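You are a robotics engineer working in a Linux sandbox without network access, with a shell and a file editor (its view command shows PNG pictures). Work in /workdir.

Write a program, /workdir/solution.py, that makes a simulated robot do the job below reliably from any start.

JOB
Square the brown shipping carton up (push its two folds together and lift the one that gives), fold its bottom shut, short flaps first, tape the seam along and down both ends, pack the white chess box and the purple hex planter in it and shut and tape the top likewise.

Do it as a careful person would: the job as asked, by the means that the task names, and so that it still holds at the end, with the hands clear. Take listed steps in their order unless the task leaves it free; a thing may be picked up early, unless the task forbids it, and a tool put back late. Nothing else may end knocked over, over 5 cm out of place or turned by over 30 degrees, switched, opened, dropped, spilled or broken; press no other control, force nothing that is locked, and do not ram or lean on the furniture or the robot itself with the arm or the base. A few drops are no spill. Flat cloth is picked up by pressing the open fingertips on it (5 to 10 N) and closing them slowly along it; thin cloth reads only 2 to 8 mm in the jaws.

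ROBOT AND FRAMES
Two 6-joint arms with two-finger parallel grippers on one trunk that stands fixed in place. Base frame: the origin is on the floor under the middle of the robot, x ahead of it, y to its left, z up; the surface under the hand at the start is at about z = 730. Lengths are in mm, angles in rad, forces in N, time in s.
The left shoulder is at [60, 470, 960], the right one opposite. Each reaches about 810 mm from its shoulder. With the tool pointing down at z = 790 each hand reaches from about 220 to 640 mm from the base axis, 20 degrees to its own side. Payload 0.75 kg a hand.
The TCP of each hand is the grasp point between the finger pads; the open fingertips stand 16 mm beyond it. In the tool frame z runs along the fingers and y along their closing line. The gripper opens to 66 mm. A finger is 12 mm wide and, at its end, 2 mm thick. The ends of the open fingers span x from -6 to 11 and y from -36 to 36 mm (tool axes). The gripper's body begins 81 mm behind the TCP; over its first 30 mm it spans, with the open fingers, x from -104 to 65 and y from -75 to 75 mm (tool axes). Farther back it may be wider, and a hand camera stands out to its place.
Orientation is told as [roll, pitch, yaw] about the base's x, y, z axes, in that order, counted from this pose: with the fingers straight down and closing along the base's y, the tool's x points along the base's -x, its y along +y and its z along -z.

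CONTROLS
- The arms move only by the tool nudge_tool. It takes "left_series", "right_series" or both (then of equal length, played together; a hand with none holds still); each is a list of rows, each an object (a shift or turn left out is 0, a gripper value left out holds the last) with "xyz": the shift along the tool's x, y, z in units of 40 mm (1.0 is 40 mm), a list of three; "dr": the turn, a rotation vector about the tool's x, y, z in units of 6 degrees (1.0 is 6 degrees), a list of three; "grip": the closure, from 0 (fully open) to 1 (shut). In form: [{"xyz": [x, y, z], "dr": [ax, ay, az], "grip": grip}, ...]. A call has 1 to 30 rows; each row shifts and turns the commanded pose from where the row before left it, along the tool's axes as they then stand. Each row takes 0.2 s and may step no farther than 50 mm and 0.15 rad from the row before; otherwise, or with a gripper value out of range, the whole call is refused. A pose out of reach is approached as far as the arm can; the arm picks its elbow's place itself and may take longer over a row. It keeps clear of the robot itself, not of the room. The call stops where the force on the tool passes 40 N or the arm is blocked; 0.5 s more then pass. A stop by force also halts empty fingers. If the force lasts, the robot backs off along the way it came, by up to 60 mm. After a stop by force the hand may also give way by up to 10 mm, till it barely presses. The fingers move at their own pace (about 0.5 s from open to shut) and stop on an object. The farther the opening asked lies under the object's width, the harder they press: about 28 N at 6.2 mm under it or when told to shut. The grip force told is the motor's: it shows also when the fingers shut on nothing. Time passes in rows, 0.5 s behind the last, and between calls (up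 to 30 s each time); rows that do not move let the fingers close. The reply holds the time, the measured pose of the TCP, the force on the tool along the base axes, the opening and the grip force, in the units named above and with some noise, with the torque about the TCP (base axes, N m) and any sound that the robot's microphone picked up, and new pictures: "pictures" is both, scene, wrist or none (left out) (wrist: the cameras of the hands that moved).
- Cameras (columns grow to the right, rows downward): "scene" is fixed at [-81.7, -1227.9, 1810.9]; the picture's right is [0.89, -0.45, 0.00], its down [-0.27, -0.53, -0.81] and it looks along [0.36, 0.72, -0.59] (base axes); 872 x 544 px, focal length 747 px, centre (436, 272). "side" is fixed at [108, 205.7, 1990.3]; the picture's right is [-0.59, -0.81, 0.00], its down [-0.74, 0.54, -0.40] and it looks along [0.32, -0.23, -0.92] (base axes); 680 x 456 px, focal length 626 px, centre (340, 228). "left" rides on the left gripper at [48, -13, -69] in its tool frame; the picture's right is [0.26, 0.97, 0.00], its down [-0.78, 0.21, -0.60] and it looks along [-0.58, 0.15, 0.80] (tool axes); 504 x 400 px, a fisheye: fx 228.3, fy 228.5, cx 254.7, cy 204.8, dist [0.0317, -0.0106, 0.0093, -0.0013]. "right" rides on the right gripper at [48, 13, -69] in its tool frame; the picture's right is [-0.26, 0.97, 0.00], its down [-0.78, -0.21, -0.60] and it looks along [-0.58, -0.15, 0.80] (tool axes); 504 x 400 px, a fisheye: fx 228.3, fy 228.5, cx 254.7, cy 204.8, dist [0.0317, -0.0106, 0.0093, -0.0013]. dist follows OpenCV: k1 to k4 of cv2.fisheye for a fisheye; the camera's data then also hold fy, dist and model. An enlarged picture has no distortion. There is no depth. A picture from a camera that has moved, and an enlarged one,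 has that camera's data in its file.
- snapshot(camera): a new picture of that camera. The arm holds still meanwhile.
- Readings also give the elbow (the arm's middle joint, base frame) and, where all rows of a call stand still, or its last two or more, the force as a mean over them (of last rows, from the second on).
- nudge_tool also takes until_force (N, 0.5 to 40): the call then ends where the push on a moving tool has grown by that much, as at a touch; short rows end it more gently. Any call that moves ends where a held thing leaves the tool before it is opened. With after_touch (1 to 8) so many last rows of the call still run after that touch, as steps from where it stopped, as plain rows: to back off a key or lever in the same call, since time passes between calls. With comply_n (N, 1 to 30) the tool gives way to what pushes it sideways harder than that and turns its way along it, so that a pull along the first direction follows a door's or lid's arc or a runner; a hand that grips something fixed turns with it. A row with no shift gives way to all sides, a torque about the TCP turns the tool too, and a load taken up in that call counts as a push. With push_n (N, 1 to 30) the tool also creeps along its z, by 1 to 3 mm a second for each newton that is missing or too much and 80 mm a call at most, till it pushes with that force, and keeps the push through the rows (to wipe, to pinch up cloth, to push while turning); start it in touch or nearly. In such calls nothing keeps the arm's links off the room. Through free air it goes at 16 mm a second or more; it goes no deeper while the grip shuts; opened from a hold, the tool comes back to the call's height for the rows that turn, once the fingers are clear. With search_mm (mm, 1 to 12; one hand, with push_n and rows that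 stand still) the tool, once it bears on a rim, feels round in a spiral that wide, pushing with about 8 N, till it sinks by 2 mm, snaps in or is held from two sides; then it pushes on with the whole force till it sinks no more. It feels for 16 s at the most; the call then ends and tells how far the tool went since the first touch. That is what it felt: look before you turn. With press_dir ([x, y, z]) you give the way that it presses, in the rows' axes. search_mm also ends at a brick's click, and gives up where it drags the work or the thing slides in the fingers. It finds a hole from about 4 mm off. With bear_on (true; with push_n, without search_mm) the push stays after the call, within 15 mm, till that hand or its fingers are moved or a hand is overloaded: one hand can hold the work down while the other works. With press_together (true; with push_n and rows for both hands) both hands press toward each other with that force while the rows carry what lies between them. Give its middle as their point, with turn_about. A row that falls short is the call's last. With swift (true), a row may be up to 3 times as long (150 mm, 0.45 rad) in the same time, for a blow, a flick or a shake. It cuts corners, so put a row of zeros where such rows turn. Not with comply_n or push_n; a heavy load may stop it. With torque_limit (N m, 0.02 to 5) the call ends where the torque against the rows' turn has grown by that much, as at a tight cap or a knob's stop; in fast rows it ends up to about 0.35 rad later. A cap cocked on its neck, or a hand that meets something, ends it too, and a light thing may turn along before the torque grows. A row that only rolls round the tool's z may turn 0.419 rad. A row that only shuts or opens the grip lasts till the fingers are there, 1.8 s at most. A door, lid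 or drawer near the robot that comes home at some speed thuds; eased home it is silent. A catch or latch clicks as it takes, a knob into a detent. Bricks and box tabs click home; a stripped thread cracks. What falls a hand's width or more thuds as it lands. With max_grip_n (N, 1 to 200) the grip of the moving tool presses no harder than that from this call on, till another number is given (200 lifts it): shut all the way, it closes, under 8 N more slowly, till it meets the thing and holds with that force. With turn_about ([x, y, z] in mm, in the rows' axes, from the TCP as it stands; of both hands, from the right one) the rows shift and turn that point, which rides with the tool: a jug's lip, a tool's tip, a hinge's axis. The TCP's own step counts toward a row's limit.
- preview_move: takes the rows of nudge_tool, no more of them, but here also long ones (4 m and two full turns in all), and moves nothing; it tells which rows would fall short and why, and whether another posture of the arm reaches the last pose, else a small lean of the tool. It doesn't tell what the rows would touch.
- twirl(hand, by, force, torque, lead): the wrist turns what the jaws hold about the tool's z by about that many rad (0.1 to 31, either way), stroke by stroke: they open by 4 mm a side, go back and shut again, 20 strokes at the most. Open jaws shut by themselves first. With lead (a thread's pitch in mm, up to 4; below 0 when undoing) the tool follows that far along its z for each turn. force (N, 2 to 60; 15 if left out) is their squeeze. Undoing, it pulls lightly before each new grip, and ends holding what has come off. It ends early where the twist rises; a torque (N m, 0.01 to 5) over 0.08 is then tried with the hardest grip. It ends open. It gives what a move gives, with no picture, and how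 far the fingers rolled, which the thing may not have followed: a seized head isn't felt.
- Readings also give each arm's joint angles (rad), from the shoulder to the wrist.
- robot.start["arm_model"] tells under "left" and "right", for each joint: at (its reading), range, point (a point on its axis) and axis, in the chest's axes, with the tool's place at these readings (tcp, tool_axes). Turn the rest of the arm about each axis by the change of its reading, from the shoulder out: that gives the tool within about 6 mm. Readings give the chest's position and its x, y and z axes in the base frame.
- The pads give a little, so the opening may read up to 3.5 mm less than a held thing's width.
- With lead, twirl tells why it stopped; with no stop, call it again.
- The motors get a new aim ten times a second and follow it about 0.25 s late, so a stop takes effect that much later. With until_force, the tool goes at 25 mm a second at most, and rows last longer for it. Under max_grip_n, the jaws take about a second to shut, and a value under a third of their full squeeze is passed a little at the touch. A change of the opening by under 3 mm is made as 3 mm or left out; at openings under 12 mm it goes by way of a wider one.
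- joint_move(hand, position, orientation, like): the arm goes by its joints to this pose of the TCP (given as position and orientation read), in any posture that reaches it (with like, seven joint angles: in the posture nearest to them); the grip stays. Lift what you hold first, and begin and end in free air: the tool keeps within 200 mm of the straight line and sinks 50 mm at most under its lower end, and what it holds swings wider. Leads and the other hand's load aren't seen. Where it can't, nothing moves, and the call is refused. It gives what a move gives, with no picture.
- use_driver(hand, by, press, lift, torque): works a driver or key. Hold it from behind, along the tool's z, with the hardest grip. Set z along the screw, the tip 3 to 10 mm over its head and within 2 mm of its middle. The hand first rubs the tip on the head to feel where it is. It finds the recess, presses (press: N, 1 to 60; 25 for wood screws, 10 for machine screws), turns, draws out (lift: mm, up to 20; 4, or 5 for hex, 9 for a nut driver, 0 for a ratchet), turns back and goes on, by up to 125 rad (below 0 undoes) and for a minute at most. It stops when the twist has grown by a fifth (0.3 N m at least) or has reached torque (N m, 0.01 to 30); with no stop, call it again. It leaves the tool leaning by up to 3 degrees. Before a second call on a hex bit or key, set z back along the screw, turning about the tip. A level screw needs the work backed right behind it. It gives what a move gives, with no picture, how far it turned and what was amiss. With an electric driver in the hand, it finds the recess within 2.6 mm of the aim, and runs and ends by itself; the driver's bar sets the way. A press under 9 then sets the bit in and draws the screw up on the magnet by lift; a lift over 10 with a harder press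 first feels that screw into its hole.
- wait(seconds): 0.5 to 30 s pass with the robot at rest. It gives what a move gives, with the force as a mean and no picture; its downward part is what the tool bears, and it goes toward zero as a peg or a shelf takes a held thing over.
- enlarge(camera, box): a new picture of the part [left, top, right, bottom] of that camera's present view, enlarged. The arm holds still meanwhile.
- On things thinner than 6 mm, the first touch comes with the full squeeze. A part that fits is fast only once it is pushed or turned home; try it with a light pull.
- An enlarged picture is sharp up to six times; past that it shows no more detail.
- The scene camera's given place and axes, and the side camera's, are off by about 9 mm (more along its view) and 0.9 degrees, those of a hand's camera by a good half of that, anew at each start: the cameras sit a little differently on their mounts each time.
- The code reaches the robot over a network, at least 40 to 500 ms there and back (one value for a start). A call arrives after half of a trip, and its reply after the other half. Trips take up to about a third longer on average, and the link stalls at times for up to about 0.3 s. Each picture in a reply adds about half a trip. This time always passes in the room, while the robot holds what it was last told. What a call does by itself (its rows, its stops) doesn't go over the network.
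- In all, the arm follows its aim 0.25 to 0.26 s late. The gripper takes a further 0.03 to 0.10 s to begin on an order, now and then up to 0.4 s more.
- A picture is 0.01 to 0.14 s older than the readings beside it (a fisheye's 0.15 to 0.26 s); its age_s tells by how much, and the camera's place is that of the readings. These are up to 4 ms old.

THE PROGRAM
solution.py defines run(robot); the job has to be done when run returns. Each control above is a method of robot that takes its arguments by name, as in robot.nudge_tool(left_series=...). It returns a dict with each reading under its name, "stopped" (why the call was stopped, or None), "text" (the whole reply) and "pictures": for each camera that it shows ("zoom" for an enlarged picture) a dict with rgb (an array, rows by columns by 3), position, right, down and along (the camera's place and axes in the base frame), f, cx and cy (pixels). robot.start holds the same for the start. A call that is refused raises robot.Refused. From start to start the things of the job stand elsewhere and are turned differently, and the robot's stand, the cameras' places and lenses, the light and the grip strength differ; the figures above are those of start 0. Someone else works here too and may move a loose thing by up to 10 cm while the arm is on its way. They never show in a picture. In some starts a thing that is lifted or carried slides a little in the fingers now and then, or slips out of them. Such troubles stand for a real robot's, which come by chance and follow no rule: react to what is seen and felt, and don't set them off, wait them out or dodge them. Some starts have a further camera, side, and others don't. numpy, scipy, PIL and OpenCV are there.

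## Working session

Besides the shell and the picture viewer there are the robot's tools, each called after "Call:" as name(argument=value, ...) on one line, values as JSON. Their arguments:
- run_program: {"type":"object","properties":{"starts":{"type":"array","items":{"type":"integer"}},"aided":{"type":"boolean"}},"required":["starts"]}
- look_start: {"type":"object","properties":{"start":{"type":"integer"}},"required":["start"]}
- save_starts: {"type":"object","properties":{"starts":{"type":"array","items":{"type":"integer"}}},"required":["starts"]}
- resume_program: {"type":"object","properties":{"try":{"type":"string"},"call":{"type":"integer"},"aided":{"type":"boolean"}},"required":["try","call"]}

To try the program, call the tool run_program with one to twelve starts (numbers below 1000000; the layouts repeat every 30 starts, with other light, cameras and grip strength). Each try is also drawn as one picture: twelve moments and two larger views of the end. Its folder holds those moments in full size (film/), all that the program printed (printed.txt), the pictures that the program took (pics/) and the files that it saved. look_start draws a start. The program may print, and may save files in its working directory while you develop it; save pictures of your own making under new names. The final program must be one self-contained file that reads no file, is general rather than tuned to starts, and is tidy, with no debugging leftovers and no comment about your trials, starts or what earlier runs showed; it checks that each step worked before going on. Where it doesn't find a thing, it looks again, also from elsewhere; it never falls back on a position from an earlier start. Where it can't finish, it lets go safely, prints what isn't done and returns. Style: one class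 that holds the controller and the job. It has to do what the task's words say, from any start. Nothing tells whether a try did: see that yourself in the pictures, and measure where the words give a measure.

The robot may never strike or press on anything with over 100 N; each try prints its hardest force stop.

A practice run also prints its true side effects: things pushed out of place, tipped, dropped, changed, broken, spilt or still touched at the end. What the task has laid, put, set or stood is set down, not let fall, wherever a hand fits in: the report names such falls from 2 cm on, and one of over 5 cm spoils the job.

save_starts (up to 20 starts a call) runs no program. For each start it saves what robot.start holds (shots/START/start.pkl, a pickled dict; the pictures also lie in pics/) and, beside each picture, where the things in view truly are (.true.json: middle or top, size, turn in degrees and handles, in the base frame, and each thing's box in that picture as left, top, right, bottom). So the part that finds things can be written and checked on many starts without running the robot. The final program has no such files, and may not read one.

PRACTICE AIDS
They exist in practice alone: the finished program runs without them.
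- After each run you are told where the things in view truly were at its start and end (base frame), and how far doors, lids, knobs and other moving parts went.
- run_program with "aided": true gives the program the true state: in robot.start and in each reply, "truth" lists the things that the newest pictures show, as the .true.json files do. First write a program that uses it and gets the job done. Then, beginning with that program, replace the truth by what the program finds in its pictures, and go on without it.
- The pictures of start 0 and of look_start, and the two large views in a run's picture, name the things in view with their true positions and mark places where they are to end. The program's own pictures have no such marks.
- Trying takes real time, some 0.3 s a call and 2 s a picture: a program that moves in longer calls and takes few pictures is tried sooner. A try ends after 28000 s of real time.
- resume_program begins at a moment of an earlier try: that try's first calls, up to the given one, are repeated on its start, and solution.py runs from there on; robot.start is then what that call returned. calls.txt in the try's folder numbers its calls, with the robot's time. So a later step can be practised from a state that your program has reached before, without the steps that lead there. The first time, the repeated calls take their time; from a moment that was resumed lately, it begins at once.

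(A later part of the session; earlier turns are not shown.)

```bash
cd /workdir && cat src/25_shapes.py src/30_survey.py src/40_carry.py
```

```text
    # ------------------------------------------------------------------ the things

    LENGTH, WIDTH, FLAP, PLY = 210.0, 140.0, 72.0, 3.8
    WALLS = {WIDTH: block(WIDTH + 2, 93.2, PLY), LENGTH: block(LENGTH + 2, 101, PLY)}
    FLAPS = {WIDTH: block(WIDTH - 4.5, FLAP, PLY), LENGTH: block(LENGTH - 4.5, FLAP, PLY)}
    ROLLER, ROLLER_RADIUS = vec(104.5, -57.5, 29), 13.0
    SHAPES = {
        "chess box": [Part(block(120.5, 52.5, 37), Z * 18.5, np.eye(3), WHITE),
                      Part(block(35, 51, 1), vec(-42.5, 0, 37.5), np.eye(3), BLACK)],
        "planter": [Part(solid([toward(60 * k) * r + Z * z for k in range(6) for r, z in ((21.2, -21), (27.6, 21))], 6.0),
                         Z * 21, np.eye(3), PURPLE)],
        "tape gun": [Part(prism(53.7, 52, 24), Z * 29, np.eye(3), ORANGE), Part(prism(32.7, 2, 16), Z * 56, np.eye(3), BLUE),
                     Part(block(132, 22.5, 28), vec(-123, -25.6, 28.5), np.eye(3), BLUE),
                     Part(prism(13.5, 53, 8), ROLLER, np.eye(3), BLACK)]}

    def hinges(self, carton):
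        """For each wall its middle, the way outward, its length and half its height."""
        u, v, w = carton.R.T
        d, n = u * cos(carton.angle) + w * sin(carton.angle), w * cos(carton.angle) - u * sin(carton.angle)
        return [(carton.p + shift + out * self.PLY / 2, out, length, half) for shift, out, length, half in (
            (-u * self.LENGTH / 2, n, self.WIDTH, 46.6), (u * self.LENGTH / 2, -n, self.WIDTH, 46.6),
            (-d * self.WIDTH / 2, -w, self.LENGTH, 50.5), (d * self.WIDTH / 2, w, self.LENGTH, 50.5))]

    def panels(self, carton):
        v, parts = carton.R[:, 1], []
        for (middle, out, length, half), folded in zip(self.hinges(carton), np.transpose(carton.flaps)):
            along = np.cross(v, out)
            parts.append(Part(self.WALLS[length], middle, np.column_stack([along, v, out]), self.CARD))
            for end, angle in zip((-v, v), folded):
                reach, face = end * cos(angle) - out * sin(angle), out * cos(angle) + end * sin(angle)
                parts.append(Part(self.FLAPS[length], middle + end * half + reach * self.FLAP / 2,
                                  np.column_stack([along, reach, face]), self.CARD))
        return parts

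    def placed(self, name, p, R):
        return [part._replace(p=p + R @ part.p, R=R @ part.R) for part in self.SHAPES[name]]

    # What each thing is first found by: a patch's colour, its middle in the thing's axes, and its size.
    MARKS = {"carton": ((0.46, 0.08, -0.1), (0, 0, 10), (350, 245)),
             "chess box": ((0.68, 0.5, 0.58), (18, 0, 34), (88, 54)),
             "planter": ((-1.2, -1.9, -1.0), (0, 0, 28), (50, 50)),
             "tape gun": ((-0.35, -0.1, 0.4), (-120, -28, 40), (130, 28))}

    def likeness(self, views, points, colour):
        """How like a colour (-1 to 1) the views show these points; 0 where none shows them."""
        colours, seen = self.colours(views, points)
        metric = np.eye(3) - 0.65 / 3
        return seen * np.clip(3 - 5 * np.linalg.norm((colours - colour) @ metric, axis=-1) / norm(colour @ metric), -1, 1)

    def spot(self, name, views, near=None):
        """The rough places (x, y, yaw) in which a thing may lie, going by the patch of its colour."""
        colour, middle, size = map(vec, self.MARKS[name])
        points = self.grid(middle[2])
        likeness = self.likeness(views, points, colour)
        if near is not None:
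            likeness *= np.linalg.norm((points - near)[..., :2], axis=-1) < 170 + size[0]
        p, yaw, score = self.find_patch(points, likeness, *size)
        yaws = (yaw, yaw + 20, yaw + 40) if name == "planter" else (yaw, yaw + 180)
        return [vec(*(p - turn(Z, a) @ middle)[:2], a) for a in yaws if score > 0.3]

    def locate(self, name, views, near=None):
        """Notes where a thing stands on the table; tells whether the pictures show it."""
        cameras = [self.camera(view.hand, view.q) for view in views]

        def stage(x):
            parts = self.placed(name, vec(x[0], x[1], TABLE + x[3]), turn(Z, x[2]))
            return [(camera, parts) for camera in cameras]

        guesses = self.spot(name, views, near)
        if name in self.places:
            guesses.append((*self.places[name].p[:2], heading(self.places[name].R[:, 0])))
        found = max((self.fit(views, stage, [*guess, 0], vec(12, 12, 12, 1.5), (12, 8, 5, 3)) for guess in guesses),
                    key=lambda f: f.count, default=None)
        if found is None or found.share < 0.55 or found.count < 15:
            return False
        x, y, yaw, _ = found.x
        if name == "planter" and name in self.places:
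            yaw -= 60 * round((yaw - heading(self.places[name].R[:, 0])) / 60)
        self.note(name, vec(x, y, TABLE), turn(Z, yaw))
        return True

    def note(self, name, p, R):
        self.places[name], self.things[name] = Way(p, R), self.placed(name, p, R)

    def find(self, name, hand):
        """Looks for a thing where it was last seen, then from other sides, then all over the table."""
        views = []
        if name in self.places:
            last = self.places[name].p * LEVEL + Z * (TABLE + 20)
            home = unit((self.SHOULDER[hand] - last) * LEVEL)
            for bearing, distance in ((0, 230), (-70, 300), (70, 300)):
                views.append(self.peek(hand, last, Z + 0.4 * turn(Z, bearing) @ home, distance))
                if self.locate(name, views, last):
                    return
        if not self.locate(name, self.survey()):
            raise Unfinished(f"the {name} isn't to be seen")

    def rested(self, carton, height=0.0):
        """The carton let down on the table."""
        lowest = min(part.p[2] - np.abs(part.R[2]) @ part.body.half for part in self.panels(carton))
        return carton._replace(p=carton.p + Z * (TABLE + height - lowest))

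    def note_carton(self, carton):
        self.carton, self.things["carton"] = carton, self.panels(carton)

    def fit_carton(self, views, guess, angle=0.01, flaps=0.01, reaches=(24, 16, 10, 6, 4, 3)):
        """The carton as the views show it; angle and flaps tell how far these may differ from the guess."""
        cameras = [self.camera(view.hand, view.q) for view in views]

        def made(x):
            return self.rested(Carton(guess.p + x[:3], turn(Z, x[3]) @ guess.R, guess.angle + x[4],
                                      guess.flaps + x[5:].reshape(2, 4)), x[2])

        def stage(x):
            parts = self.panels(made(x))
            return [(camera, parts) for camera in cameras]

        spread = np.concatenate([(25, 25, 1, 10, angle), np.broadcast_to(flaps, (2, 4)).ravel()])
        found = self.fit(views, stage, np.zeros(13), spread, reaches)
        found.carton = made(found.x)
        return found

    # ------------------------------------------------------------------ the survey

    # Joint angles from which the hands look at the table; they differ enough to tell each joint's error.
    SURVEY = {"left": ((0.96, 0.35, 1.45, -0.64, 1.35, -1.7), (0.86, 0.92, 0.8, -0.08, 0.64, -2.09),
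                       (1.3, 0.97, 0.86, -1.24, 0.52, -2.5), (1.27, 0.4, 1.76, -1.21, 0.99, -0.37),
                       (1.27, 0.48, 1.44, 0.44, 0.75, 0.81), (0.75, 0.97, 0.7, 0.83, 1.63, 0.13),
                       (0.61, 0.78, 1.24, 1.18, 1.41, -0.17)),
              "right": ((0.72, 0.89, 0.81, -0.12, 1.36, 2.46), (1.21, 0.01, 2.11, -0.23, 1.37, 0.42),
                        (0.98, 0.11, 2.55, -2.64, 0.78, -1.41), (1.06, 0.84, 1.16, -1.08, 1.62, -1.55),
                        (0.08, 0, 2.31, -0.38, 0.43, -1.54), (-0.02, 0, 2.03, -0.74, 0.66, -2.12),
                        (-0.13, 0.54, 1.63, 0.82, 1.87, -0.18))}
    ERROR_SPREAD = vec(0.02, 0.02, 0.02, 0.05, 0.05, 0.035, 7, 7, 7, 0.01, 0.01, 0.01)
    FLAT_MIDDLE = TABLE + 6.3

    def park(self, hand):
        self.travel(hand, Way(self.SHOULDER[hand] + vec(270, 0, 90), DOWN, 0))

    def survey(self):
        views = []
        self.park("right")
        for hand in HANDS:
            for q in self.SURVEY[hand]:
                self.travel(hand, Way(*self.forward(hand, vec(q) + self.errors[hand][:6]), 0))
                views.append(self.look(hand))
            self.park(hand)
        return views

    def flat(self, x, y, yaw):
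        return Carton(vec(x, y, self.FLAT_MIDDLE), turn(Z, yaw), 2.0, np.zeros((2, 4)))

    def face_slots(self, views, place):
        """Turns a flat's place by half a turn where its dark slots lie on the other side of its middle."""
        flat = self.flat(*place)
        slots = vec([[(side * 35 + x, y, 5) for x in range(-6, 7) for y in (-105, -90, -75, -60, 60, 75, 90, 105)]
                     for side in (-1, 1)])
        depth = np.zeros(2)
        for view in views:
            colours, seen = self.colours([view], flat.p + slots @ flat.R.T)
            light, seen = colours.mean(-1).reshape(2, 13, 8), seen.reshape(2, 13, 8).all(1)
            depth += ((light.max(1) - light.min(1)) * seen).sum(1)
        return place + vec(0, 0, 180 * (depth[1] > depth[0]))

    def calibrate(self, views):
        """Finds the errors of the joints' readings and of the cameras' mounts, and where the flat lies."""
        own = []
        for hand in HANDS:
            taken = [view for view in views if view.hand == hand]
            mean = SimpleNamespace(**vars(taken[0]))
            mean.colour = np.log(np.mean([np.exp(view.colour) for view in taken], 0))
            self.mask(mean, hand_hides=False)
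            own.append(mean)
            self.errors[hand][6:] = self.fit(
                [mean], lambda x: [(self.mount(hand, x), self.fingers(mean.width, self.FINGER))], np.zeros(6),
                self.ERROR_SPREAD[6:], (32, 24, 16, 10, 6, 4)).x
            for view in taken:
                self.mask(view)
            self.learn_tone(hand, taken)

        def stage(x):
            errors, panels = {"left": x[:12], "right": x[12:24]}, self.panels(self.flat(*x[24:]))
            return ([(self.camera(view.hand, view.q, errors[view.hand]), panels) for view in views]
                    + [(self.mount(view.hand, errors[view.hand][6:]), self.fingers(view.width, self.FINGER))
                       for view in own])

        places = self.spot("carton", views)
        if not places:
            raise Unfinished("the flat carton isn't to be seen")
        place = places[0]
        for reaches, slack in (((48, 40, 32, 24, 16, 10, 6), vec([1] * 6 + [0.1] * 6)), ((8, 6, 4, 3, 3), 1)):
            spread = np.concatenate([self.ERROR_SPREAD * slack, self.ERROR_SPREAD * slack, (40, 40, 15)])
            found = self.fit(views + own, stage, np.concatenate([*self.errors.values(), place]), spread, reaches)
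            self.errors = {"left": found.x[:12], "right": found.x[12:24]}
            place = self.face_slots(views, found.x[24:])
        for hand in HANDS:
            self.goal[hand] = Way(*self.pose(hand))
        return self.flat(*place), found

    def take_stock(self):
        """Looks the table over, calibrates the arms and finds the things."""
        self.anchor()
        self.things = {"back of the table": [Part(block(300, 540, 280), vec(785, -215, TABLE + 140), np.eye(3), None)],
                       "unseen things": [Part(block(900, 1800, 60), vec(450, 0, TABLE + 30), np.eye(3), None)]}
        for _ in range(3):
            views = self.survey()
            flat, found = self.calibrate(views)
            if found.share > 0.8 and found.shares.min() > 0.55:
                break
        else:
            raise Unfinished("the pictures of the flat carton don't agree")
        self.note_carton(flat)
        for name in self.SHAPES:
            if not self.locate(name, views):
                self.find(name, "left")
        del self.things["unseen things"]

    # ------------------------------------------------------------------ taking and carrying

    # The opening at which the fingers hold each thing, and how hard they may press it.
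    HOLDS = {"chess box": (51, 18), "planter": (44, 12), "tape gun": (22, 200)}

    @staticmethod
    def holding(place, grip):
        """The hand's pose for a thing in this place; grip is that pose in the thing's axes."""
        return Way(place.p + place.R @ grip.p, place.R @ grip.R)

    def holds(self, hand, name):
        return abs(self.width(hand) - self.HOLDS[name][0]) < 8

    def take(self, name, hand, grips, ahead):
        """Grasps a thing by the (cost, grip) that best suits it and the places that ahead lists for it."""
        for _ in range(6):
            place = self.places[name]
            plans = []
            for cost, grip in grips:
                way = self.holding(place, grip)
                plans += [(cost + more, [Way(way.p - way.R[:, 2] * 55, way.R, 0), way]
                           + [self.holding(later, grip) for later in places]) for more, places in ahead(place)]
            above, way, *later = self.choose(hand, plans, (name, "table", "carton"))
            grip = Way((way.p - place.p) @ place.R, place.R.T @ way.R)
            self.travel(hand, above)
            if not self.locate(name, [self.look(hand)], place.p):
                self.find(name, hand)
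                continue
            now = self.holding(self.places[name], grip)
            if norm(now.p - way.p) > 15 or norm(twist(now.R.T @ way.R)) > 0.15:
                continue
            self.move(**{hand: Way(now.p - now.R[:, 2] * 36, now.R)})
            self.settle(hand)
            if self.move(**{hand: now}, step=12):
                self.grip(hand, 1, self.HOLDS[name][1])
                if self.holds(hand, name):
                    self.bear(name, hand, grip)
                    return grip, later
            self.let_go(hand)
            self.find(name, hand)
        raise Unfinished(f"the {name} can't be grasped")

    def bear(self, name, hand, grip):
        """Notes that a thing now rides with a hand."""
        self.things.pop(name, None)
        balls = []
        for part in self.SHAPES[name]:
            half = part.body.half
            radius, count = np.sort(half)[1] + 3, int(np.ceil(half.max() / np.sort(half)[1]))
            along = part.R[:, half.argmax()] * max(half.max() - radius * 0.7, 0)
            balls += [(*((part.p + along * share - grip.p) @ grip.R), radius)
                      for share in (np.linspace(-1, 1, count) if count > 1 else [0])]
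        self.held[hand] = vec(balls)

    def let_go(self, hand, back=55):
        self.grip(hand, 0)
        self.held[hand], self.load[hand], self.point[hand] = np.zeros((0, 4)), None, self.FINGERTIP
        self.move(**{hand: self.shifted(hand, -self.goal[hand].R[:, 2] * back)}, step=20)

    def clear_table(self):
        """Moves the two things that are to be packed to either side of the room that the hands need."""
        names = sorted(("chess box", "planter"), key=lambda name: self.places[name].p[0])
        spots = dict(zip(names, (vec(290, 195, TABLE), vec(510, 195, TABLE))))
        if norm(self.places[names[1]].p - spots[names[0]]) < norm(self.places[names[0]].p - spots[names[1]]):
            names.reverse()
        for name, other in (names, names[::-1]):
            for _ in range(6):
                place = self.places[name]
                if norm(place.p - spots[name]) < 25 and (name == "planter" or abs(place.R[0, 0]) < 0.3):
                    break
                try:
                    self.shift(name, "left", spots[name], self.places[other].p)
                except Unfinished:
                    self.park("left")
                    self.shift(name, "right", spots[name], self.places[other].p)
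                    self.park("right")
            else:
                raise Unfinished(f"the {name} can't be moved aside")

    def shift(self, name, hand, spot, obstacle):
        """Carries a thing to a spot close above the table; where that is out of reach, a little toward the middle."""
        yaws, offsets = ((0, 180), (0, -30, 30)) if name == "chess box" else (range(0, 360, 60), (0,))
        grips = [(abs(tilt) + 3 * abs(lean) + abs(offset) / 2,
                  Way(vec(offset, 0, 29 + abs(lean) / 3), turn(Z, yaw) @ turn(Y, tilt) @ turn(X, lean) @ DOWN))
                 for yaw in yaws for offset in offsets for tilt in range(-48, 49, 12) for lean in range(-20, 21, 10)]

        def ahead(place):
            across = wrap(90 - heading(place.R[:, 0]), 180)
            turns = (across, across - 180 * np.sign(across)) if name == "chess box" else (0, -40, 40)
            nearer = place.p + 70 * unit(vec(400, 130, TABLE) - place.p)
            for cost, end, by in [(abs(by) / 10, spot, by) for by in turns] + [(300, nearer, 0)]:
                line = place.p + (end - place.p) * np.linspace(0, 1, 7)[:, None]
                lift = Z * (48 if np.linalg.norm(line[1:] - obstacle, axis=1).min() < 95 else 16)
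                yield cost, [*(Way(p + lift, turn(Z, by * k / 6) @ place.R) for k, p in enumerate(line)),
                             Way(end + Z, turn(Z, by) @ place.R)]

        grip, ways = self.take(name, hand, grips, ahead)
        if self.move(**{hand: ways[:-1]}, step=25):
            self.move(**{hand: ways[-1]}, step=10)
        p, R = self.pose(hand)
        self.note(name, (p - R @ grip.R.T @ grip.p) * LEVEL + Z * TABLE, turn(Z, heading(R @ grip.R[0])))
        self.let_go(hand)
        if not self.locate(name, [self.look(hand)], self.places[name].p):
            self.find(name, hand)
```

```bash
cd /workdir && cat src/50_flat.py src/60_flaps.py src/99_tail.py dev/hook.py; cat tools/l dev/vis.py
```

```text
    # ------------------------------------------------------------------ from flat to standing

    FLAT_PLACE, FLAT_HEADING = vec(412, -165, 0), -90.0

    def see_flat(self):
        views = []
        for side in (vec(-0.2, -0.3, 1), vec(-0.5, 0.2, 1), vec(0.2, -0.6, 1)):
            views.append(self.peek("right", self.carton.p, side, 320))
            found = self.fit_carton(views, self.carton)
            for place in self.spot("carton", views)[:int(found.share < 0.8)]:
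                place[2] -= 180 * round((place[2] - heading(self.carton.R[:, 0])) / 180)
                found = self.fit_carton(views, self.flat(*place))
            if found.share > 0.8 and found.count > 50:
                return self.note_carton(found.carton)
        raise Unfinished("the flat carton isn't to be seen")

    def pressing(self, hand, points):
        """The poses in which shut fingers, leaning no more than they must, pass through these points."""
        out = unit((np.mean(points, 0) - self.SHOULDER[hand]) * LEVEL)
        frames = [(tilt, frame(out * sin(tilt) - Z * cos(tilt), np.cross(Z, out))) for tilt in (12, 20, 28, 36, 44)]
        return self.choose(hand, [(tilt, [self.at_tip(p, R, 1) for p in points]) for tilt, R in frames])

    def slide_flat(self, spots, to, by):
        """Presses on the flat at spots (by hand, from its middle), and so moves it and turns it."""
        middle = self.carton.p * LEVEL + Z * (TABLE + 12)
        ways = {h: self.pressing(h, [middle + (to - middle) * LEVEL * share + turn(Z, by * share) @ spot
                                     for share in np.linspace(0, 1, 5)]) for h, spot in spots.items()}
        for h, (first, *_) in ways.items():
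            self.travel(h, first._replace(p=first.p + Z * 35))
        if self.move(**{h: w[0]._replace(push=-Z * 9) for h, w in ways.items()}, step=12):
            self.move(**{h: [way._replace(push=-Z * 9) for way in w] for h, w in ways.items()}, step=16)
        self.move(**{h: [self.shifted(h, Z * z) for z in (0, 2, 5, 10, 45)] for h in ways})
        self.note_carton(self.flat(*to[:2], heading(self.carton.R[:, 0]) + by))

    def arrange_flat(self):
        """Lays the flat between the hands, its bottom flaps toward the robot."""
        for _ in range(14):
            by, off = wrap(self.FLAT_HEADING - heading(self.carton.R[:, 0])), (self.carton.p - self.FLAT_PLACE) * LEVEL
            if abs(by) < 5 and abs(off[0]) < 15 and abs(off[1]) < 30:
                return
            if abs(by) < 5 or norm(off - Y * 40) > 70:
                self.slide_flat({"right": np.zeros(3)}, self.FLAT_PLACE + Y * 40 * (abs(by) >= 5), 0)
            else:
                stroke = by / np.ceil(abs(by) / 55)
                line = toward(90 - stroke / 2)
                self.slide_flat({"left": line * 100, "right": line * -80}, self.FLAT_PLACE + Y * 40 * (stroke != by), stroke)
                self.travel("left", Way(vec(400, 150, 920), DOWN))
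            self.see_flat()
        raise Unfinished("the flat carton can't be laid straight")

    def see_carton(self, hand, sides, distance=300, angles=(), **freedom):
        """Looks at the carton from these sides, and from more till the pictures agree with one shape and place."""
        views = [self.peek(hand, self.carton.p + Z * 30, side, distance) for side in sides]
        guesses = [self.carton._replace(angle=angle) for angle in angles or [self.carton.angle]]
        best = self.fit_carton(views, guesses[0], **freedom)
        for side in (Z, turn(Z, 60) @ sides[0], turn(Z, -60) @ sides[0], None):
            if best.share > 0.75:
                return self.note_carton(best.carton)
            if side is not None:
                views.append(self.peek(hand, self.carton.p, side, distance + 60))
                points = self.grid(self.carton.p[2] - TABLE)
                card = self.likeness(views, points, self.MARKS["carton"][0]) > 0
                card &= np.linalg.norm(points - self.carton.p, axis=-1) < 300
                middle = points[card].mean(0) if card.any() else self.carton.p
                best = max((self.fit_carton(views, guess, **freedom, reaches=(40, 32, 24, 16, 10, 6))
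                            for guess in [best.carton] + [guess._replace(p=middle) for guess in guesses]),
                           key=lambda found: found.share)
                best = self.fit_carton(views, best.carton, **freedom)
        raise Unfinished("the carton isn't as expected")

    def bar_left_fold(self):
        """Plants the left fingertips on the table beside the left fold."""
        u = self.carton.R[:, 0]
        fold = (self.carton.p - u * (self.LENGTH + self.WIDTH * cos(self.carton.angle)) / 2) * LEVEL + Z * TABLE
        above, near, planted = self.choose("left", [
            (0, [self.at_tip(fold - u * gap + Z * z, frame(u * sin(40) - Z * cos(40), side * u), 1)
                 for gap, z in ((30, 35), (10, 9), (10, 1))]) for side in (1, -1)])
        self.travel("left", above)
        self.move(left=near, step=12)
        self.move(left=planted._replace(push=-Z * 7), step=4)

    def fork(self, crease, angle, tilt, push, out=0, up=0, inner=False):
        """The open right hand at the right fold, with the walls at an angle; its outer fingertip is on the fold."""
        u = self.carton.R[:, 0]
        R = frame(-u * sin(tilt) - Z * cos(tilt), -u)
        fold = crease + (u * cos(angle) + Z * sin(angle)) * self.WIDTH
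        return Way(fold + u * out + Z * up - R @ vec(2.5, 33 if inner else -33, 16), R, 0, push)

    def lift_right_fold(self):
        """Pushes the two folds together and lifts the right one till the walls part; gives the crease below it."""
        u, start = self.carton.R[:, 0], self.carton.angle
        crease = (self.carton.p + u * (self.LENGTH - self.WIDTH * cos(start)) / 2) * LEVEL + Z * (TABLE + self.PLY)
        up, lifted = -2.2 if start < 10 else -8, np.clip(start + 15, 32, 87)

        def span():
            p, R = self.pose("right")
            return p + R @ vec(2.5, -33, 16) - self.tip("left")

        self.travel("right", self.fork(crease, start, 22, None, 22, 30))
        for force in (8, 8, 10, 10, 12, 12) if start < 10 else (2,):
            self.move(right=self.fork(crease, start, 22, None, 22, up), step=10)
            self.settle("right", 0.8)
            self.move(right=[self.fork(crease, start, 22, push, out, up) for push, out in ((None, 4), (-u * force, -6))], step=6)
            self.probe(f"pushed {up:.1f} z{span()[2]+self.tip('left')[2]-TABLE:.1f}")
            before = norm(span())
            crease = crease + u * ((self.tip("left") - crease) @ u + self.LENGTH + 3)
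            self.move(right=[self.fork(crease, start + (lifted - start) * share, 22, -u * force * (1 - share ** 2 / 2), 0, up)
                             for share in (0.25, 0.5, 0.75, 1)], step=5)
            shortened = before - norm(span())
            self.probe(f"lifted {shortened:.1f}")
            if start >= 10 or 6 < shortened < 22:
                return crease + u * ((self.tip("left") - crease) @ u + self.LENGTH + 3), lifted
            if shortened < 14:
                self.move(right=[self.fork(crease, angle, 22, None, out) for angle, out in ((16, 7), (4, 4), (3, 22))], step=12)
            else:
                self.move(right=self.fork(crease, start, 22, None, 22, 30))
            up = max(up + (1.8 if shortened < 14 else -2.2), -6)
        raise Unfinished("the flat carton doesn't open")

    def overfold(self, crease, start):
        """Leads the right fold round till the walls stand square, and presses them on to their stop to set the creases."""
        u = self.carton.R[:, 0]
        self.move(right=[self.fork(crease, angle, min(22, 43 - angle * 0.35), -u * 1.5, 0, -4)
                         for angle in np.linspace(start, 89, 6)[1:]], step=8)
        self.move(right=self.fork(crease, 89, 6, -Z * 13, -65, self.PLY, inner=True), step=4)
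        self.probe("pressed")
        self.move(left=[self.shifted("left", by) for by in (Z * 12, Z * 50 - u * 60, Z * 130 - u * 170)], step=25)
        self.probe("left off")
        self.move(right=[self.fork(crease, angle, 4, -Z * press, -65, self.PLY, inner=True)
                         for angle, press in ((98, 12), (107, 9), (116, 6), (125, 5), (135, 5), (135, 9))], step=10)
        self.probe("over")
        self.call("wait", seconds=4)
        self.move(right=[self.fork(crease, angle, 4, None, -65, self.PLY + up, inner=True)
                         for angle, up in ((134, 0), (122, 2), (110, 6), (100, 14), (95, 50))], step=12)
        self.probe("released")
        self.note_carton(self.rested(self.carton._replace(p=crease - u * self.LENGTH / 2, angle=86.0)))

    def square(self):
        for _ in range(6):
            self.bar_left_fold()
            astray = self.tip("left")[1] - self.FLAT_PLACE[1] - 190
            if astray > 45:
                self.move(left=[self.shifted("left", Z * 8), self.shifted("left", Z * 8 - Y * astray),
                                self.shifted("left", Z * 130)], step=15)
                self.note_carton(self.carton._replace(p=self.carton.p - Y * (astray - 10)))
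            else:
                self.overfold(*self.lift_right_fold())
            self.see_carton("right", [vec(-1, -0.2, 0.8), vec(-0.2, -0.6, 1)], angles=(self.carton.angle, 60, 30), angle=15)
            if self.carton.angle > 85:
                return
        raise Unfinished("the carton doesn't stay square")

    WORK_PLACE, WORK_HEADING = vec(350, -125, 0), -42.0

    def stand_up(self):
        """Pinches the upper wall through the near opening, and stands the tube on its far flaps."""
        tube = self.carton
        u, v, _ = tube.R.T
        edge = self.hinges(tube)[3][0] - v * 120.5

        def hook(inward, height, tilt):
            along, up = v * cos(tilt) - Z * sin(tilt), v * sin(tilt) + Z * cos(tilt)
            return Way(edge + v * inward + Z * height - along * 16 + up * 33, frame(along, -up), 0)

        def raised(share, height):
            M = turn(Z, wrap(self.WORK_HEADING - heading(u)) * max(0, 2 * share - 1)) @ turn(-u, 90 * min(1, 2 * share))
            return self.rested(tube._replace(p=tube.p + (self.WORK_PLACE - tube.p) * share, R=M @ tube.R), height)

        grip = Way((edge + v * 72 - tube.p) @ tube.R, tube.R.T @ frame(v, -Z))
        self.travel("right", hook(-20, 60, 46))
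        self.move(right=hook(-20, -22, 40), step=20)
        self.settle("right")
        self.move(right=[hook(10, -25, 34), hook(45, -26, 24), hook(80, -25, 14)], step=15)
        self.grip("right", 1)
        self.probe("pinched")
        self.move(right=[self.holding(raised(share, 26), grip) for share in np.linspace(0.1, 1, 19)], step=25)
        self.probe("raised")
        self.move(right=self.holding(raised(1, -1), grip), step=8)
        self.grip("right", 0.6)
        self.move(right=self.shifted("right", Z * 120))
        self.note_carton(raised(1, 0))

    # ------------------------------------------------------------------ the flaps

    def upper_end(self):
        return int(self.carton.R[2, 1] > 0)

    def rim(self):
        """The middle of the standing carton's rim, and the ways along its seam (to the left) and across it."""
        along = self.carton.R[:, 0] * np.sign(self.carton.R[:, 0] @ toward(125))
        return self.carton.p + Z * 50.5, along, np.cross(along, Z)

    def expect(self, wall, angle):
        flaps = self.carton.flaps.copy()
        flaps[self.upper_end(), wall] = angle
        self.note_carton(self.carton._replace(flaps=flaps))

    def see_standing(self, hand="right", doubt=6):
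        """Updates the standing carton's place, squareness and upper flaps."""
        _, along, across = self.rim()
        flaps = np.full((2, 4), 0.5)
        flaps[self.upper_end()] = doubt
        near = unit((self.SHOULDER[hand] - self.carton.p) * LEVEL)
        self.see_carton(hand, [Z + 0.7 * turn(Z, bearing) @ near for bearing in (-40, 50)], 290, angle=4, flaps=flaps)

    def fold(self, wall, path):
        """Runs a finger's back over a flap's edge and follows it inward.

        The path gives that finger's tip: how far inward of and above the crease, its tilt, the grip's closure,
        and the force with which it presses down so that the carton doesn't slide.
        """
        middle, out, _, half = self.hinges(self.carton)[wall]
        crease = middle + Z * half - out * self.PLY / 2

        def way(inward, height, tilt, grip, press, side, skew):
            ahead = turn(Z, skew) @ out
            along, across = ahead * sin(tilt) - Z * cos(tilt), -ahead * cos(tilt) - Z * sin(tilt)
            return self.at_tip(crease - out * inward + Z * height - across * 33 * (1 - grip), frame(along, side * across),
                               grip, -Z * press)

        skews = (0,) if wall < 2 else range(-45, 46, 15)
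        ways = self.choose("right", [(abs(skew) / 3, [way(*step, side, skew) for step in path])
                                     for side in (1, -1) for skew in skews])
        self.travel("right", ways[0]._replace(p=ways[0].p + Z * 25))
        self.move(right=ways[0], step=15)
        self.settle("right")
        self.move(right=ways[1:], step=10)
        self.probe(f"folded {wall}")

    def fold_short_flap(self, wall):
        """Folds a short flap in and pinches it against its wall, so that it springs back no farther than level."""
        self.fold(wall, [(-42, 68, 45, 0, 0), (-39, 60, 45, 0, 9), (-28, 55, 45, 0, 8), (-8, 47, 45, 0, 4),
                         (16, 38, 45, 0, 3), (36, 22, 38, 0, 2), (45, 5, 22, 0, 2), (40, -10, 8, 0, 2), (32, -22, 0, 0, 2),
                         (20, -22, 0, 0.45, 0), (8, -22, 0, 0.75, 0), (5, -22, 0, 1, 0)])
        self.grip("right", 0.5)
        self.move(right=self.shifted("right", Z * 125))
        self.expect(wall, 88)

    def fold_long_flap(self, wall):
        self.fold(wall, [(-42, 68, 46, 0, 0), (-39, 60, 46, 0, 15), (-28, 55, 46, 0, 14), (-8, 47, 46, 0, 8),
                         (14, 38, 45, 0, 6), (30, 24, 35, 0, 6), (43, 11, 25, 0, 6), (48, 2, 18, 0, 7)])
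        inward = -self.hinges(self.carton)[wall][1]
        self.move(right=[self.shifted("right", by) for by in (Z * 28 - inward * 4, Z * 75 - inward * 18)], step=20)
        self.expect(wall, 43)

    def fold_flaps(self):
        _, along, across = self.rim()
        outward = [hinge[1] for hinge in self.hinges(self.carton)]
        for wall in sorted((0, 1), key=lambda wall: -outward[wall] @ along):
            self.fold_short_flap(wall)
            self.see_standing()
        self.mark("short")
        for wall in sorted((2, 3), key=lambda wall: outward[wall] @ across):
            self.fold_long_flap(wall)
            self.see_standing()

def run(robot):
    CartonPacker(robot).run()

# ---- development only
import sys, os, json, pickle, time, copy, glob, traceback
sys.path.insert(0,'/workdir/dev')
import lib as L
from lib import I, log, A
np.set_printoptions(precision=2, suppress=True, linewidth=200)
def pack(o):
    if isinstance(o,tuple) and hasattr(o,'_fields'): return ('#'+type(o).__name__,[pack(x) for x in o])
    if isinstance(o,dict): return {k:pack(v) for k,v in o.items()}
    if isinstance(o,list): return [pack(x) for x in o]
    return copy.deepcopy(o)
def unpack(o):
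    if isinstance(o,tuple) and len(o)==2 and isinstance(o[0],str) and o[0][0]=='#': return globals()[o[0][1:]](*map(unpack,o[1]))
    if isinstance(o,dict): return {k:unpack(v) for k,v in o.items()}
    if isinstance(o,list): return [unpack(x) for x in o]
    return o
class Dev(CartonPacker):
    SKIP=('robot','reading','truth','fresh','n','states','t0','tag')
    def __init__(s,robot):
        s.truth={}; s.fresh={}; s.n=0; s.states=[]; s.t0=time.time(); s.absorb(robot.start); s.tag=''
        CartonPacker.__init__(s,robot)
    def restore(s,run,tag=None):
        M=[m for f in glob.glob(f'/workdir/runs/{run}*/marks.pkl') for m in pickle.load(open(f,'rb')) if tag in (None,m[0])]
        t,clock,q,d=min(M,key=lambda m:abs(m[1]-s.reading['clock'])+20*norm(m[2]-np.r_[s.angles('left'),s.angles('right')]))
        s.__dict__.update(unpack(d)); log('restored',t,round(clock-s.reading['clock'],1))
    def mark(s,tag):
        s.states.append((tag,s.reading['clock'],np.r_[s.angles('left'),s.angles('right')],pack({k:v for k,v in s.__dict__.items() if k not in s.SKIP})))
        pickle.dump(s.states,open('marks.pkl','wb')); log(f"[{s.n} t={s.reading['clock']:.1f}] ==== {tag} (real {time.time()-s.t0:.0f})")
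    def absorb(s,r):
        if r.get('truth'):
            s.fresh={L.short(t['name']):t for t in r['truth']}; s.truth.update(s.fresh)
    def call(s,name,**k):
        s.n+=1; r=CartonPacker.call(s,name,**k); s.absorb(r)
        for l in r.get('text','').split('\n'):
            if (l.startswith('heard') and 'rip' not in l) or 'out of reach' in l or 'fell short' in l: log('   ',l[:150],f"t={s.reading['clock']:.1f}")
        if r.get('stopped'): log(f"    STOP t={s.reading['clock']:.1f}",r['stopped'][:110])
        if r.get('pictures'):
            with open('shots.txt','a') as f: print(json.dumps({'n':s.n,'clock':s.reading['clock'],'cams':list(r['pictures']),'pose':{h:[s.reading[h+k] for k in ('_position','_orientation','_width')] for h in HANDS},'q':{h:s.angles(h) for h in HANDS},'errors':s.errors,'truth':r.get('truth')},default=lambda a:np.asarray(a).tolist()),file=f)
        return r
    def box(s): return L.true_box(s.fresh)[:4]
    def theta(s): return L.true_box(s.fresh)[4]
    folds=L.Ctl.angles
    def st(s,tag='',hands=HANDS):
        out=f"[{s.n} t={s.reading['clock']:.1f}] {tag}"
        for h in hands: out+=f" |{h[0]} p{I(s.pose(h)[0])} lag{I(s.lag(h))} w{s.width(h):.0f}"
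        log(out)
    def bs(s,tag,hands=HANDS):
        c,u,v,w=s.box(); s.st(f"{tag} {s.folds()} c{I(c)} u{I(u*100)} v{I(v*100)}",hands)
    FULL={'chess box':'white chess box','planter':'purple hex planter','tape gun':'blue tape gun'}
    off=np.zeros(3)
    def locate(s,name,views,near=None):
        ok=CartonPacker.locate(s,name,views,near); t=s.truth.get(s.FULL[name]); out=f'  locate {name[:5]} {ok}'
        if ok and t:
            P=s.places[name]; p=vec(t['centre'])+(turn(Z,t['yaw'])@vec(35.5,8.5,0) if name=='tape gun' else 0)
            out+=f" at{I(P.p[:2])} err{I((P.p-p-s.off)[:2])} {wrap(heading(P.R[:,0])-t['yaw']+30*(name=='planter'),60 if name=='planter' else 180):.0f}"
        log(out); return ok
    def fit_carton(s,views,guess,*a,**k):
        f=CartonPacker.fit_carton(s,views,guess,*a,**k); K=f.carton; out=f"  carton {f.share:.2f}/{f.count} at{I(K.p)} az{heading(K.R[:,0]):.0f} w{K.angle:.0f} {I(K.flaps[0])}{I(K.flaps[1])}"
        if s.fresh:
            p,u,v,w=s.box(); out+=f" err{I(K.p-p-s.off)} {wrap(heading(K.R[:,0])-heading(u)):.1f} true {s.folds()}"+(f" tilt{np.degrees(np.arccos(np.abs(vec(u[2],v[2],w[2])).max())):.0f}" if np.abs(vec(u[2],v[2],w[2])).max()<.999 else '')
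        s.fits=getattr(s,'fits',0)+1; s.lastfit=out; return f
    def note_carton(s,K):
        CartonPacker.note_carton(s,K)
        if getattr(s,'fits',0): log(s.lastfit+(f' ({s.fits} fits)' if s.fits>1 else '')); s.fits=0
    def probe(s,tag,hand='right'):
        s.call('snapshot',camera='scene'); s.bs(tag)
    def take_stock(s):
        CartonPacker.take_stock(s); s.off=(s.carton.p-L.true_box(s.truth)[0])*LEVEL; log('offset',s.off)
START=int(__import__('re').findall(r'start(\d+)',os.getcwd()+' start0')[0])
def run(robot):
    s=Dev(robot)
    try: test(s)
    except Exception: log(''.join(l for l in traceback.format_exc().splitlines(1) if '~~' not in l and '^^' not in l)[-330:],getattr(s,'lastfit',''))
    log(f"[{s.n} t={s.reading['clock']:.1f}] end (real {time.time()-s.t0:.0f})")
from scipy.optimize import least_squares
def gun_true(s):
    g=s.truth['blue tape gun']; G0=s.pose('right')[1]@s.gun.R.T; d=A(g['handles'][0])-A(g['centre'])
    def f(w):
        G=spin(w)@G0
        return np.r_[G@A(-93.3,-18.4,0)-d,(np.degrees(np.arccos(G[2,2]))-g['tilt'])*1.5,w*3]
    G=spin(least_squares(f,np.zeros(3)).x)@G0
    return A(g['centre'])+s.off+G@(A(35.5,8.5,-29)+s.ROLLER),G
def roller(s,tag=''):
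    r,G=gun_true(s); p,u,v,w=L.true_box(s.truth)[:4]; _,e,n=s.rim(); e=unit(u*LEVEL)*np.sign(u@e); n=np.cross(e,Z); F=np.array([e,n,Z]); top=p+s.off+Z*54.3
    rips=s.rips()
    log(f"[{s.n} t={s.reading['clock']:.0f}] {tag} rol{I(F@(r-top))} err{I(F@(s.tip('right')-r))} lag{I(F@s.lag('right'))} F{(F@s.felt('right')).round(1)} g{np.degrees(np.arctan2(-G[:,0]@e,-G[2,0])):.0f} ax({G[:,2]@e*57:.0f},{G[2,2]*57:.0f}) w{s.width('right'):.1f} c{I(p[:2])} {s.folds()[4:].split(' T')[0] if s.upper_end()==0 else s.folds()[s.folds().find('T'):]} R{rips}{'' if 'blue tape gun' in s.fresh else '?'}")
Dev.roller=roller
def see_gun(s):
    f=CartonPacker.see_gun(s); r,G=gun_true(s); e=np.degrees(twist((s.pose('right')[1]@s.gun.R.T).T@G))
    log(f"  gun {f.share:.2f}/{f.count} p{I(s.gun.p)} tilt{np.degrees(np.arcsin(s.gun.R[0,2])):.0f} err{I((s.tip('right')-r)@G)} rot{I(e)} lag{I(s.lag('right'))}"); return f
Dev.see_gun=see_gun

def give(s,h='right'): return (1000*(s.joints(h,*s.aim[h])-s.angles(h)-s.sag(h,s.true_angles(h)))).round(0)
def zoom(s,cam,p,size):
    P=s.call('snapshot',camera=cam)['pictures'][cam]; d=np.array([P[k] for k in ('right','down','along')])@(vec(p)-P['position']); u=vec(P['cx'],P['cy'])+P['f']*d[:2]/d[2]; r=P['f']*size/d[2]
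    s.call('enlarge',camera=cam,box=[int(a) for a in (u[0]-r,u[1]-r*.75,u[0]+r,u[1]+r*.75)])
Dev.zoom=zoom
#!/bin/bash
# short logs, from a mark on: l [mark] [run]
cd /workdir; tools/lgs $2 | awk -v m="==== $1" '/^#/{print; on=(m=="==== ")} index($0,m){on=1} /Error|Traceback|STOP/{if(!on)print} on&&!/^#/{print}' | sed 's/ u([-0-9,]*) v([-0-9,]*)//; s/ B\[[-0?]* [-0?]* [-0?]* [-0?]*\]//; s/ T\[[-0?]* [-0?]* [-0?]* [-0?]*\]//; s/([-012]*,[-012]*,[-012]*,[-012]*)//g' | grep -v "locate.*True" | cut -c1-200
exec(open('/workdir/dev/off.py').read())
import sys; sys.path.insert(0,'/workdir/dev')
from data import load,sheet
import lib as L
np.set_printoptions(precision=2, suppress=True, linewidth=200)
def readcam(p): return vec(p['position']),Rotation.from_matrix(np.column_stack([p[k] for k in ('right','down','along')])).as_matrix()
def truecarton(t):
    p,u,v,w,th=L.true_box(t)
    return Carton(p,np.column_stack([u,v,w]),th,vec([[t.get(k+' '+e,{'now':0})['now'] for k in ('left','right','front','back')] for e in ('bottom','top')]))
def overlay(rgb,view,cam,parts,k=2,reach=3):
    im=cv2.resize(np.uint8(rgb),None,fx=k,fy=k,interpolation=cv2.INTER_CUBIC); r=c.match(view,cam,parts,reach)
    for p,o,t,i in zip(r.pixel,r.offset,r.trust,r.inner):
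        col=((0,255,255) if i else (0,0,255)) if t>.2 and abs(o)<1.5 else ((255,255,0) if i else (255,0,0))
        cv2.circle(im,tuple(int(a) for a in ((p+.5)*k-.5)*8),10,col,-1,cv2.LINE_AA,3)
    return im
TRUTH=pickle.load(open('/workdir/dev/truths.pkl','rb'))
def views_of(run,errors=None):
    """developed views of a run (with .rgb, .truth, .pic, .n)"""
    out=[]
    for d in load(run):
        h=d['hand']; sh=d['shot']; q=vec(sh['q'][h]) if 'q' in sh else c.joints(h,*d['pose'])
        c.reading[h+'_joint angles']=np.insert(q,2,0); c.reading[h+'_width']=d['width']
        if errors or 'errors' in sh: c.errors={k:vec(v) for k,v in (errors or sh['errors']).items()}
        v=c.develop(h,d['pic']); v.rgb=d['pic']['rgb']; v.truth=d['truth']; v.pic=d['pic']; v.n=d['n']; v.shot=sh; out.append(v)
    return out
```

```bash
cd /workdir && tools/l held 077 | cut -c1-190; cat tools/lgs; cat dev/sim.py
```

```text
# 077_start2
[231 427.5] ==== held (real 29)
  gun 0.83/48 p(-81,-26,23) tilt50 err(5,8,0) rot(-2,0,-1) lag(5,0,13)
[244 445.4] ==== gun (real 52)
  gun 0.78/32 p(-79,-26,27) tilt33 err(-1,2,-1) rot(0,2,-1) lag(2,-3,-3)
[255 464] -165 rol(-122,-1,-52) err(0,1,1) lag(2,-1,-4) F[ 3.9  1.2 -1.4] g-57 ax(1,-1) w22.0 c(349,-120) B[97 102 84 91] R1
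[256 466] -155 rol(-122,-2,-50) err(0,0,3) lag(1,1,1) F[ 3.9  0.4 -0.6] g-55 ax(1,-1) w22.0 c(349,-120) B[97 102 84 91] R1
[257 467] -146 rol(-122,-1,-39) err(1,0,3) lag(0,0,0) F[ 3.6  0.3 -0.6] g-55 ax(1,-1) w22.0 c(349,-120) B[97 102 84 91] R2
[258 468] -136 rol(-122,-1,-31) err(2,0,5) lag(0,0,-1) F[ 3.6  0.4 -0.8] g-55 ax(1,-1) w22.3 c(349,-120) B[97 102 84 91] R2
[259 469] -127 rol(-122,0,-21) err(2,0,5) lag(-1,-1,-1) F[ 3.5  0.  -0.6] g-55 ax(1,-1) w22.3 c(349,-120) B[97 102 84 91] R2
[260 470] -117 rol(-122,2,-13) err(2,-2,4) lag(-1,0,1) F[ 3.5 -0.2 -0.3] g-55 ax(2,-1) w22.3 c(349,-120) B[97 102 84 91] R3
  gun 0.60/27 p(-81,-27,28) tilt34 err(3,4,1) rot(1,2,-1) lag(2,3,4)
[269 485] -95 rol(-90,-4,11) err(-5,-1,-1) lag(1,4,4) F[ -0.3   3.4 -10.4] g10 ax(-2,1) w22.0 c(349,-120) B[98 103 91 91] R1
[270 486] -84 rol(-80,-4,11) err(-4,1,-2) lag(1,2,5) F[-0.   2.1 -7.4] g10 ax(-2,1) w22.0 c(349,-120) B[99 104 91 91] R2
[271 488] -73 rol(-70,-2,11) err(-6,2,-2) lag(3,-2,5) F[ -0.3   3.6 -10.1] g10 ax(-2,1) w22.0 c(349,-120) B[99 105 91 91] R2
[272 489] -63 rol(-56,-3,11) err(-5,4,-3) lag(-1,-3,6) F[ -0.2   3.  -10.1] g10 ax(-2,1) w22.0 c(349,-120) B[99 105 91 91] R3
[273 490] -52 rol(-46,-4,11) err(-5,7,-3) lag(1,-4,6) F[  0.    3.2 -10.8] g10 ax(-2,1) w22.0 c(349,-120) B[99 105 91 91] R4
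[274 492] -41 rol(-33,-7,11) err(-7,9,-2) lag(0,-4,5) F[  0.1   3.6 -12.7] g9 ax(-1,1) w22.0 c(349,-120) B[99 105 91 91] R4
[275 493] -30 rol(-23,-9,11) err(-7,8,-3) lag(1,-2,6) F[ -0.1   2.8 -10. ] g9 ax(-1,1) w22.0 c(349,-120) B[99 105 91 91] R5
[276 495] -20 rol(-12,-12,11) err(-5,14,-3) lag(-2,-4,6) F[ -0.1   1.8 -10. ] g9 ax(-1,2) w22.0 c(349,-120) B[99 105 91 91] R6
[277 496] -9 rol(-1,-13,12) err(-7,16,-3) lag(0,-6,6) F[-0.1  1.2 -8.3] g9 ax(-2,2) w22.0 c(349,-120) B[100 105 91 91] R6
[278 498] 2 rol(10,-10,12) err(-6,12,-3) lag(-1,-5,6) F[-0.1  0.5 -7.3] g9 ax(1,1) w22.0 c(349,-120) B[100 105 91 91] R7
[278 497.5] ==== half 3 7 (real 127)
[285 513.3] side w89 B[100 105 91 91] T[0 0 1 -0] c(348,-120,851) |l p(335,-11,919) lag(-1,-9,0) w0 |r p(343,-110,1101) lag(-2,-5,6) w22
[286 515] 14 rol(21,-11,12) err(-8,13,-2) lag(2,-5,5) F[ 0.4  0.1 -6.8] g9 ax(1,1) w22.0 c(348,-120) B[100 105 91 91] R0
[287 516] 14 rol(21,-12,12) err(-8,12,-3) lag(1,-3,6) F[ 0.4 -0.6 -5.7] g9 ax(0,1) w22.0 c(348,-120) B[101 105 91 91] R1
[288 517] 25 rol(36,-17,12) err(-7,12,-3) lag(-3,1,6) F[  0.4   2.5 -10.2] g9 ax(0,1) w22.0 c(348,-120) B[101 105 91 91] R1
[289 518] 36 rol(44,-18,12) err(-7,13,-3) lag(-1,2,5) F[ 0.2 -0.9 -4.7] g9 ax(-1,1) w22.0 c(348,-120) B[101 105 91 91] R1
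[290 520] 46 rol(53,-17,12) err(-7,12,-3) lag(1,2,5) F[ 0.5 -0.5 -6.2] g8 ax(2,1) w22.0 c(348,-120) B[101 105 91 91] R1
[291 521] 57 rol(66,-17,12) err(-6,11,-3) lag(-2,2,6) F[ 0.5  0.7 -6.6] g8 ax(2,1) w22.0 c(348,-120) B[101 105 91 91] R1
[292 523] 68 rol(76,-17,11) err(-6,12,-2) lag(-2,0,5) F[ 0.1 -1.9 -3.6] g8 ax(0,1) w22.0 c(349,-120) B[101 105 91 91] R1
[293 524] 78 rol(86,-17,11) err(-7,11,-2) lag(0,0,5) F[ 0.3 -1.8 -2.6] g8 ax(0,1) w22.0 c(349,-119) B[102 104 91 91] R1
[294 526] 89 rol(99,-16,11) err(-7,11,-2) lag(-2,-1,5) F[ 0.5 -0.1 -6.5] g7 ax(1,1) w22.0 c(349,-119) B[102 104 91 91] R1
    heard: snap t=527.0
[295 527] 100 rol(125,-30,-13) err(-11,9,-4) lag(-13,16,32) F[-0.1  0.9 -5.5] g5 ax(0,4) w22.0 c(349,-119) B[104 104 91 91] R1
  gun 0.28/13 p(-78,-26,28) tilt58 err(-15,13,-85) rot(-1,-27,-3) lag(-9,2,23)
    heard: snap t=536.8
[303 540] 117 rol(134,-85,0) err(-32,82,1) lag(21,-5,-8) F[-0.1  0.5 -0.9] g57 ax(24,12) w22.0 c(350,-118) B[103 104 91 91] R0
[304 541] 117 rol(124,-87,1) err(-30,82,0) lag(29,-3,-7) F[-0.8  1.  -1.8] g58 ax(22,12) w22.0 c(350,-118) B[103 104 91 91] R0
[305 542] 117 rol(125,-90,1) err(-31,89,0) lag(29,-5,-8) F[-2.2  0.3 -2.1] g57 ax(23,12) w22.0 c(349,-119) B[103 104 91 91] R0
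[306 543] 127 rol(135,-54,-7) err(-52,92,-8) lag(45,4,-1) F[-0.1 -0.  -1. ] g55 ax(35,14) w22.0 c(340,-147) B[103 104 91 91] R0
[307 544] 136 rol(134,-53,-29) err(-54,90,-7) lag(54,11,10) F[-0.7 -0.  -1.1] g55 ax(35,15) w22.0 c(343,-152) B[103 104 91 91] R0
[308 546] 146 rol(134,-50,-31) err(-56,90,-10) lag(60,11,5) F[-0.7  0.2 -1.2] g55 ax(37,15) w22.0 c(348,-155) B[103 104 91 91] R0
[309 547] 155 rol(134,-49,-36) err(-55,89,-9) lag(60,9,0) F[-1.   0.3 -1.4] g54 ax(37,15) w22.0 c(349,-155) B[103 104 91 91] R0
[310 548] 165 rol(134,-47,-39) err(-55,90,-10) lag(60,7,-6) F[-0.8  0.4 -1.5] g54 ax(36,15) w22.0 c(349,-155) B[103 104 91 91] R0
[310 548.1] ==== whole 1 0 (real 195)
[311 550] cut 48 rol(138,-48,-46) err(-53,91,-15) lag(54,7,5) F[-0.6  0.2 -1.8] g43 ax(33,19) w22.0 c(349,-155) B[102 104 91 91] R0
[312 552] cut 40 rol(138,-46,-43) err(-50,90,-18) lag(54,7,7) F[-0.6  0.3 -1.9] g33 ax(30,22) w22.0 c(352,-157) B[102 104 91 91] R0
[313 553] cut 34 rol(141,-45,-40) err(-47,90,-21) lag(55,8,7) F[-0.9  0.4 -2.6] g28 ax(28,24) w22.0 c(358,-161) B[102 104 91 91] R0
[314 554] cut 28 rol(146,-48,-38) err(-47,92,-25) lag(57,10,8) F[-0.8  0.6 -2.9] g21 ax(25,27) w22.0 c(365,-165) B[102 103 91 91] R0
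[315 556] cut 22 rol(148,-45,-37) err(-43,90,-27) lag(59,12,9) F[-0.8  0.7 -3.3] g15 ax(23,28) w22.0 c(372,-169) B[102 103 91 91] R0
[316 561] off rol(151,-52,98) err(-45,91,-28) lag(37,13,14) F[-0.6 -0.1 -2.5] g15 ax(24,28) w22.0 c(372,-169) B[102 103 91 91] R0
  carton 0.93/327 at(372,-162,852) az-27 w89 (85,90,87,88) err(0,-1,0) 0.8 true w89 B[102 103 91 91]
  carton 0.97/362 at(371,-161,853) az-27 w88 (79,90,86,87) err(-1,0,1) 0.7 true w89 B[102 103 91 91]
[336 605.7] ==== taped (real 244)
[336 605.7] end (real 244)
#!/bin/bash
# logs of all starts of a run (default: the last)
cd /workdir; r=${1:-$(ls runs | tail -1 | cut -d_ -f1)}
for d in $(ls -d runs/${r}_* | sort -V); do tools/lg $(basename $d)/ 2>&1; done
"""kinematic stand-in with ideal vision, to check plans offline: exec after dev/vis.py"""
class Fake:
    class Refused(Exception): pass
    def __init__(s):
        s.start=dict(R.start); s.t=0; s.P={h:c.forward(h,np.delete(vec(s.start[h+'_joint angles']),2)) for h in HANDS}; s.w={h:66 for h in HANDS}; s.stop={h:0 for h in HANDS}
    def reply(s):
        r={'clock':s.t,'stopped':None,'text':'','pictures':{}}
        for h,(p,R) in s.P.items(): r.update({h+'_width':max(s.w[h],s.stop[h]),h+'_joint angles':np.insert(c.joints(h,p,R),2,0)})
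        return r
    def nudge_tool(s,left_series=None,right_series=None,**k):
        for h,L in (('left',left_series),('right',right_series)):
            for row in L or []:
                p,R=s.P[h]; s.P[h]=(p+R@vec(row['xyz'])*40,R@spin(np.radians(vec(row['dr'])*6)))
                if 'grip' in row: s.w[h]=66*(1-row['grip'])
        s.t+=.9+.2*len(left_series or right_series); return s.reply()
    def wait(s,**k): s.t+=1; return s.reply()
    joint_move=wait
class Sim(CartonPacker):
    FRICTION=np.zeros(6); UNBORNE=np.zeros(6)
    def look(s,hand): s.robot.t+=1.5
    def locate(s,name,views,near=None): return True
    def holds(s,hand,name): return True
    def fit_carton(s,views,guess,*a,**k): return SimpleNamespace(share=1,count=200,carton=s.rested(guess),doubt=np.zeros(13))
    def spot(s,*a): return []
def sim(start):
    s=Sim(Fake()); t=TRUTH[start]; K=truecarton(t); s.note_carton(s.flat(*K.p[:2],heading(K.R[:,0])))
    s.things["back of the table"]=[Part(block(300, 540, 280), vec(785, -215, TABLE + 140), np.eye(3), None)]
    for nm,full in (('chess box','white chess box'),('planter','purple hex planter')): s.note(nm,vec(*t[full]['centre'][:2],TABLE),turn(Z,t[full]['yaw']+30*(nm=='planter')))
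    s.park('left'); s.park('right'); return s
```

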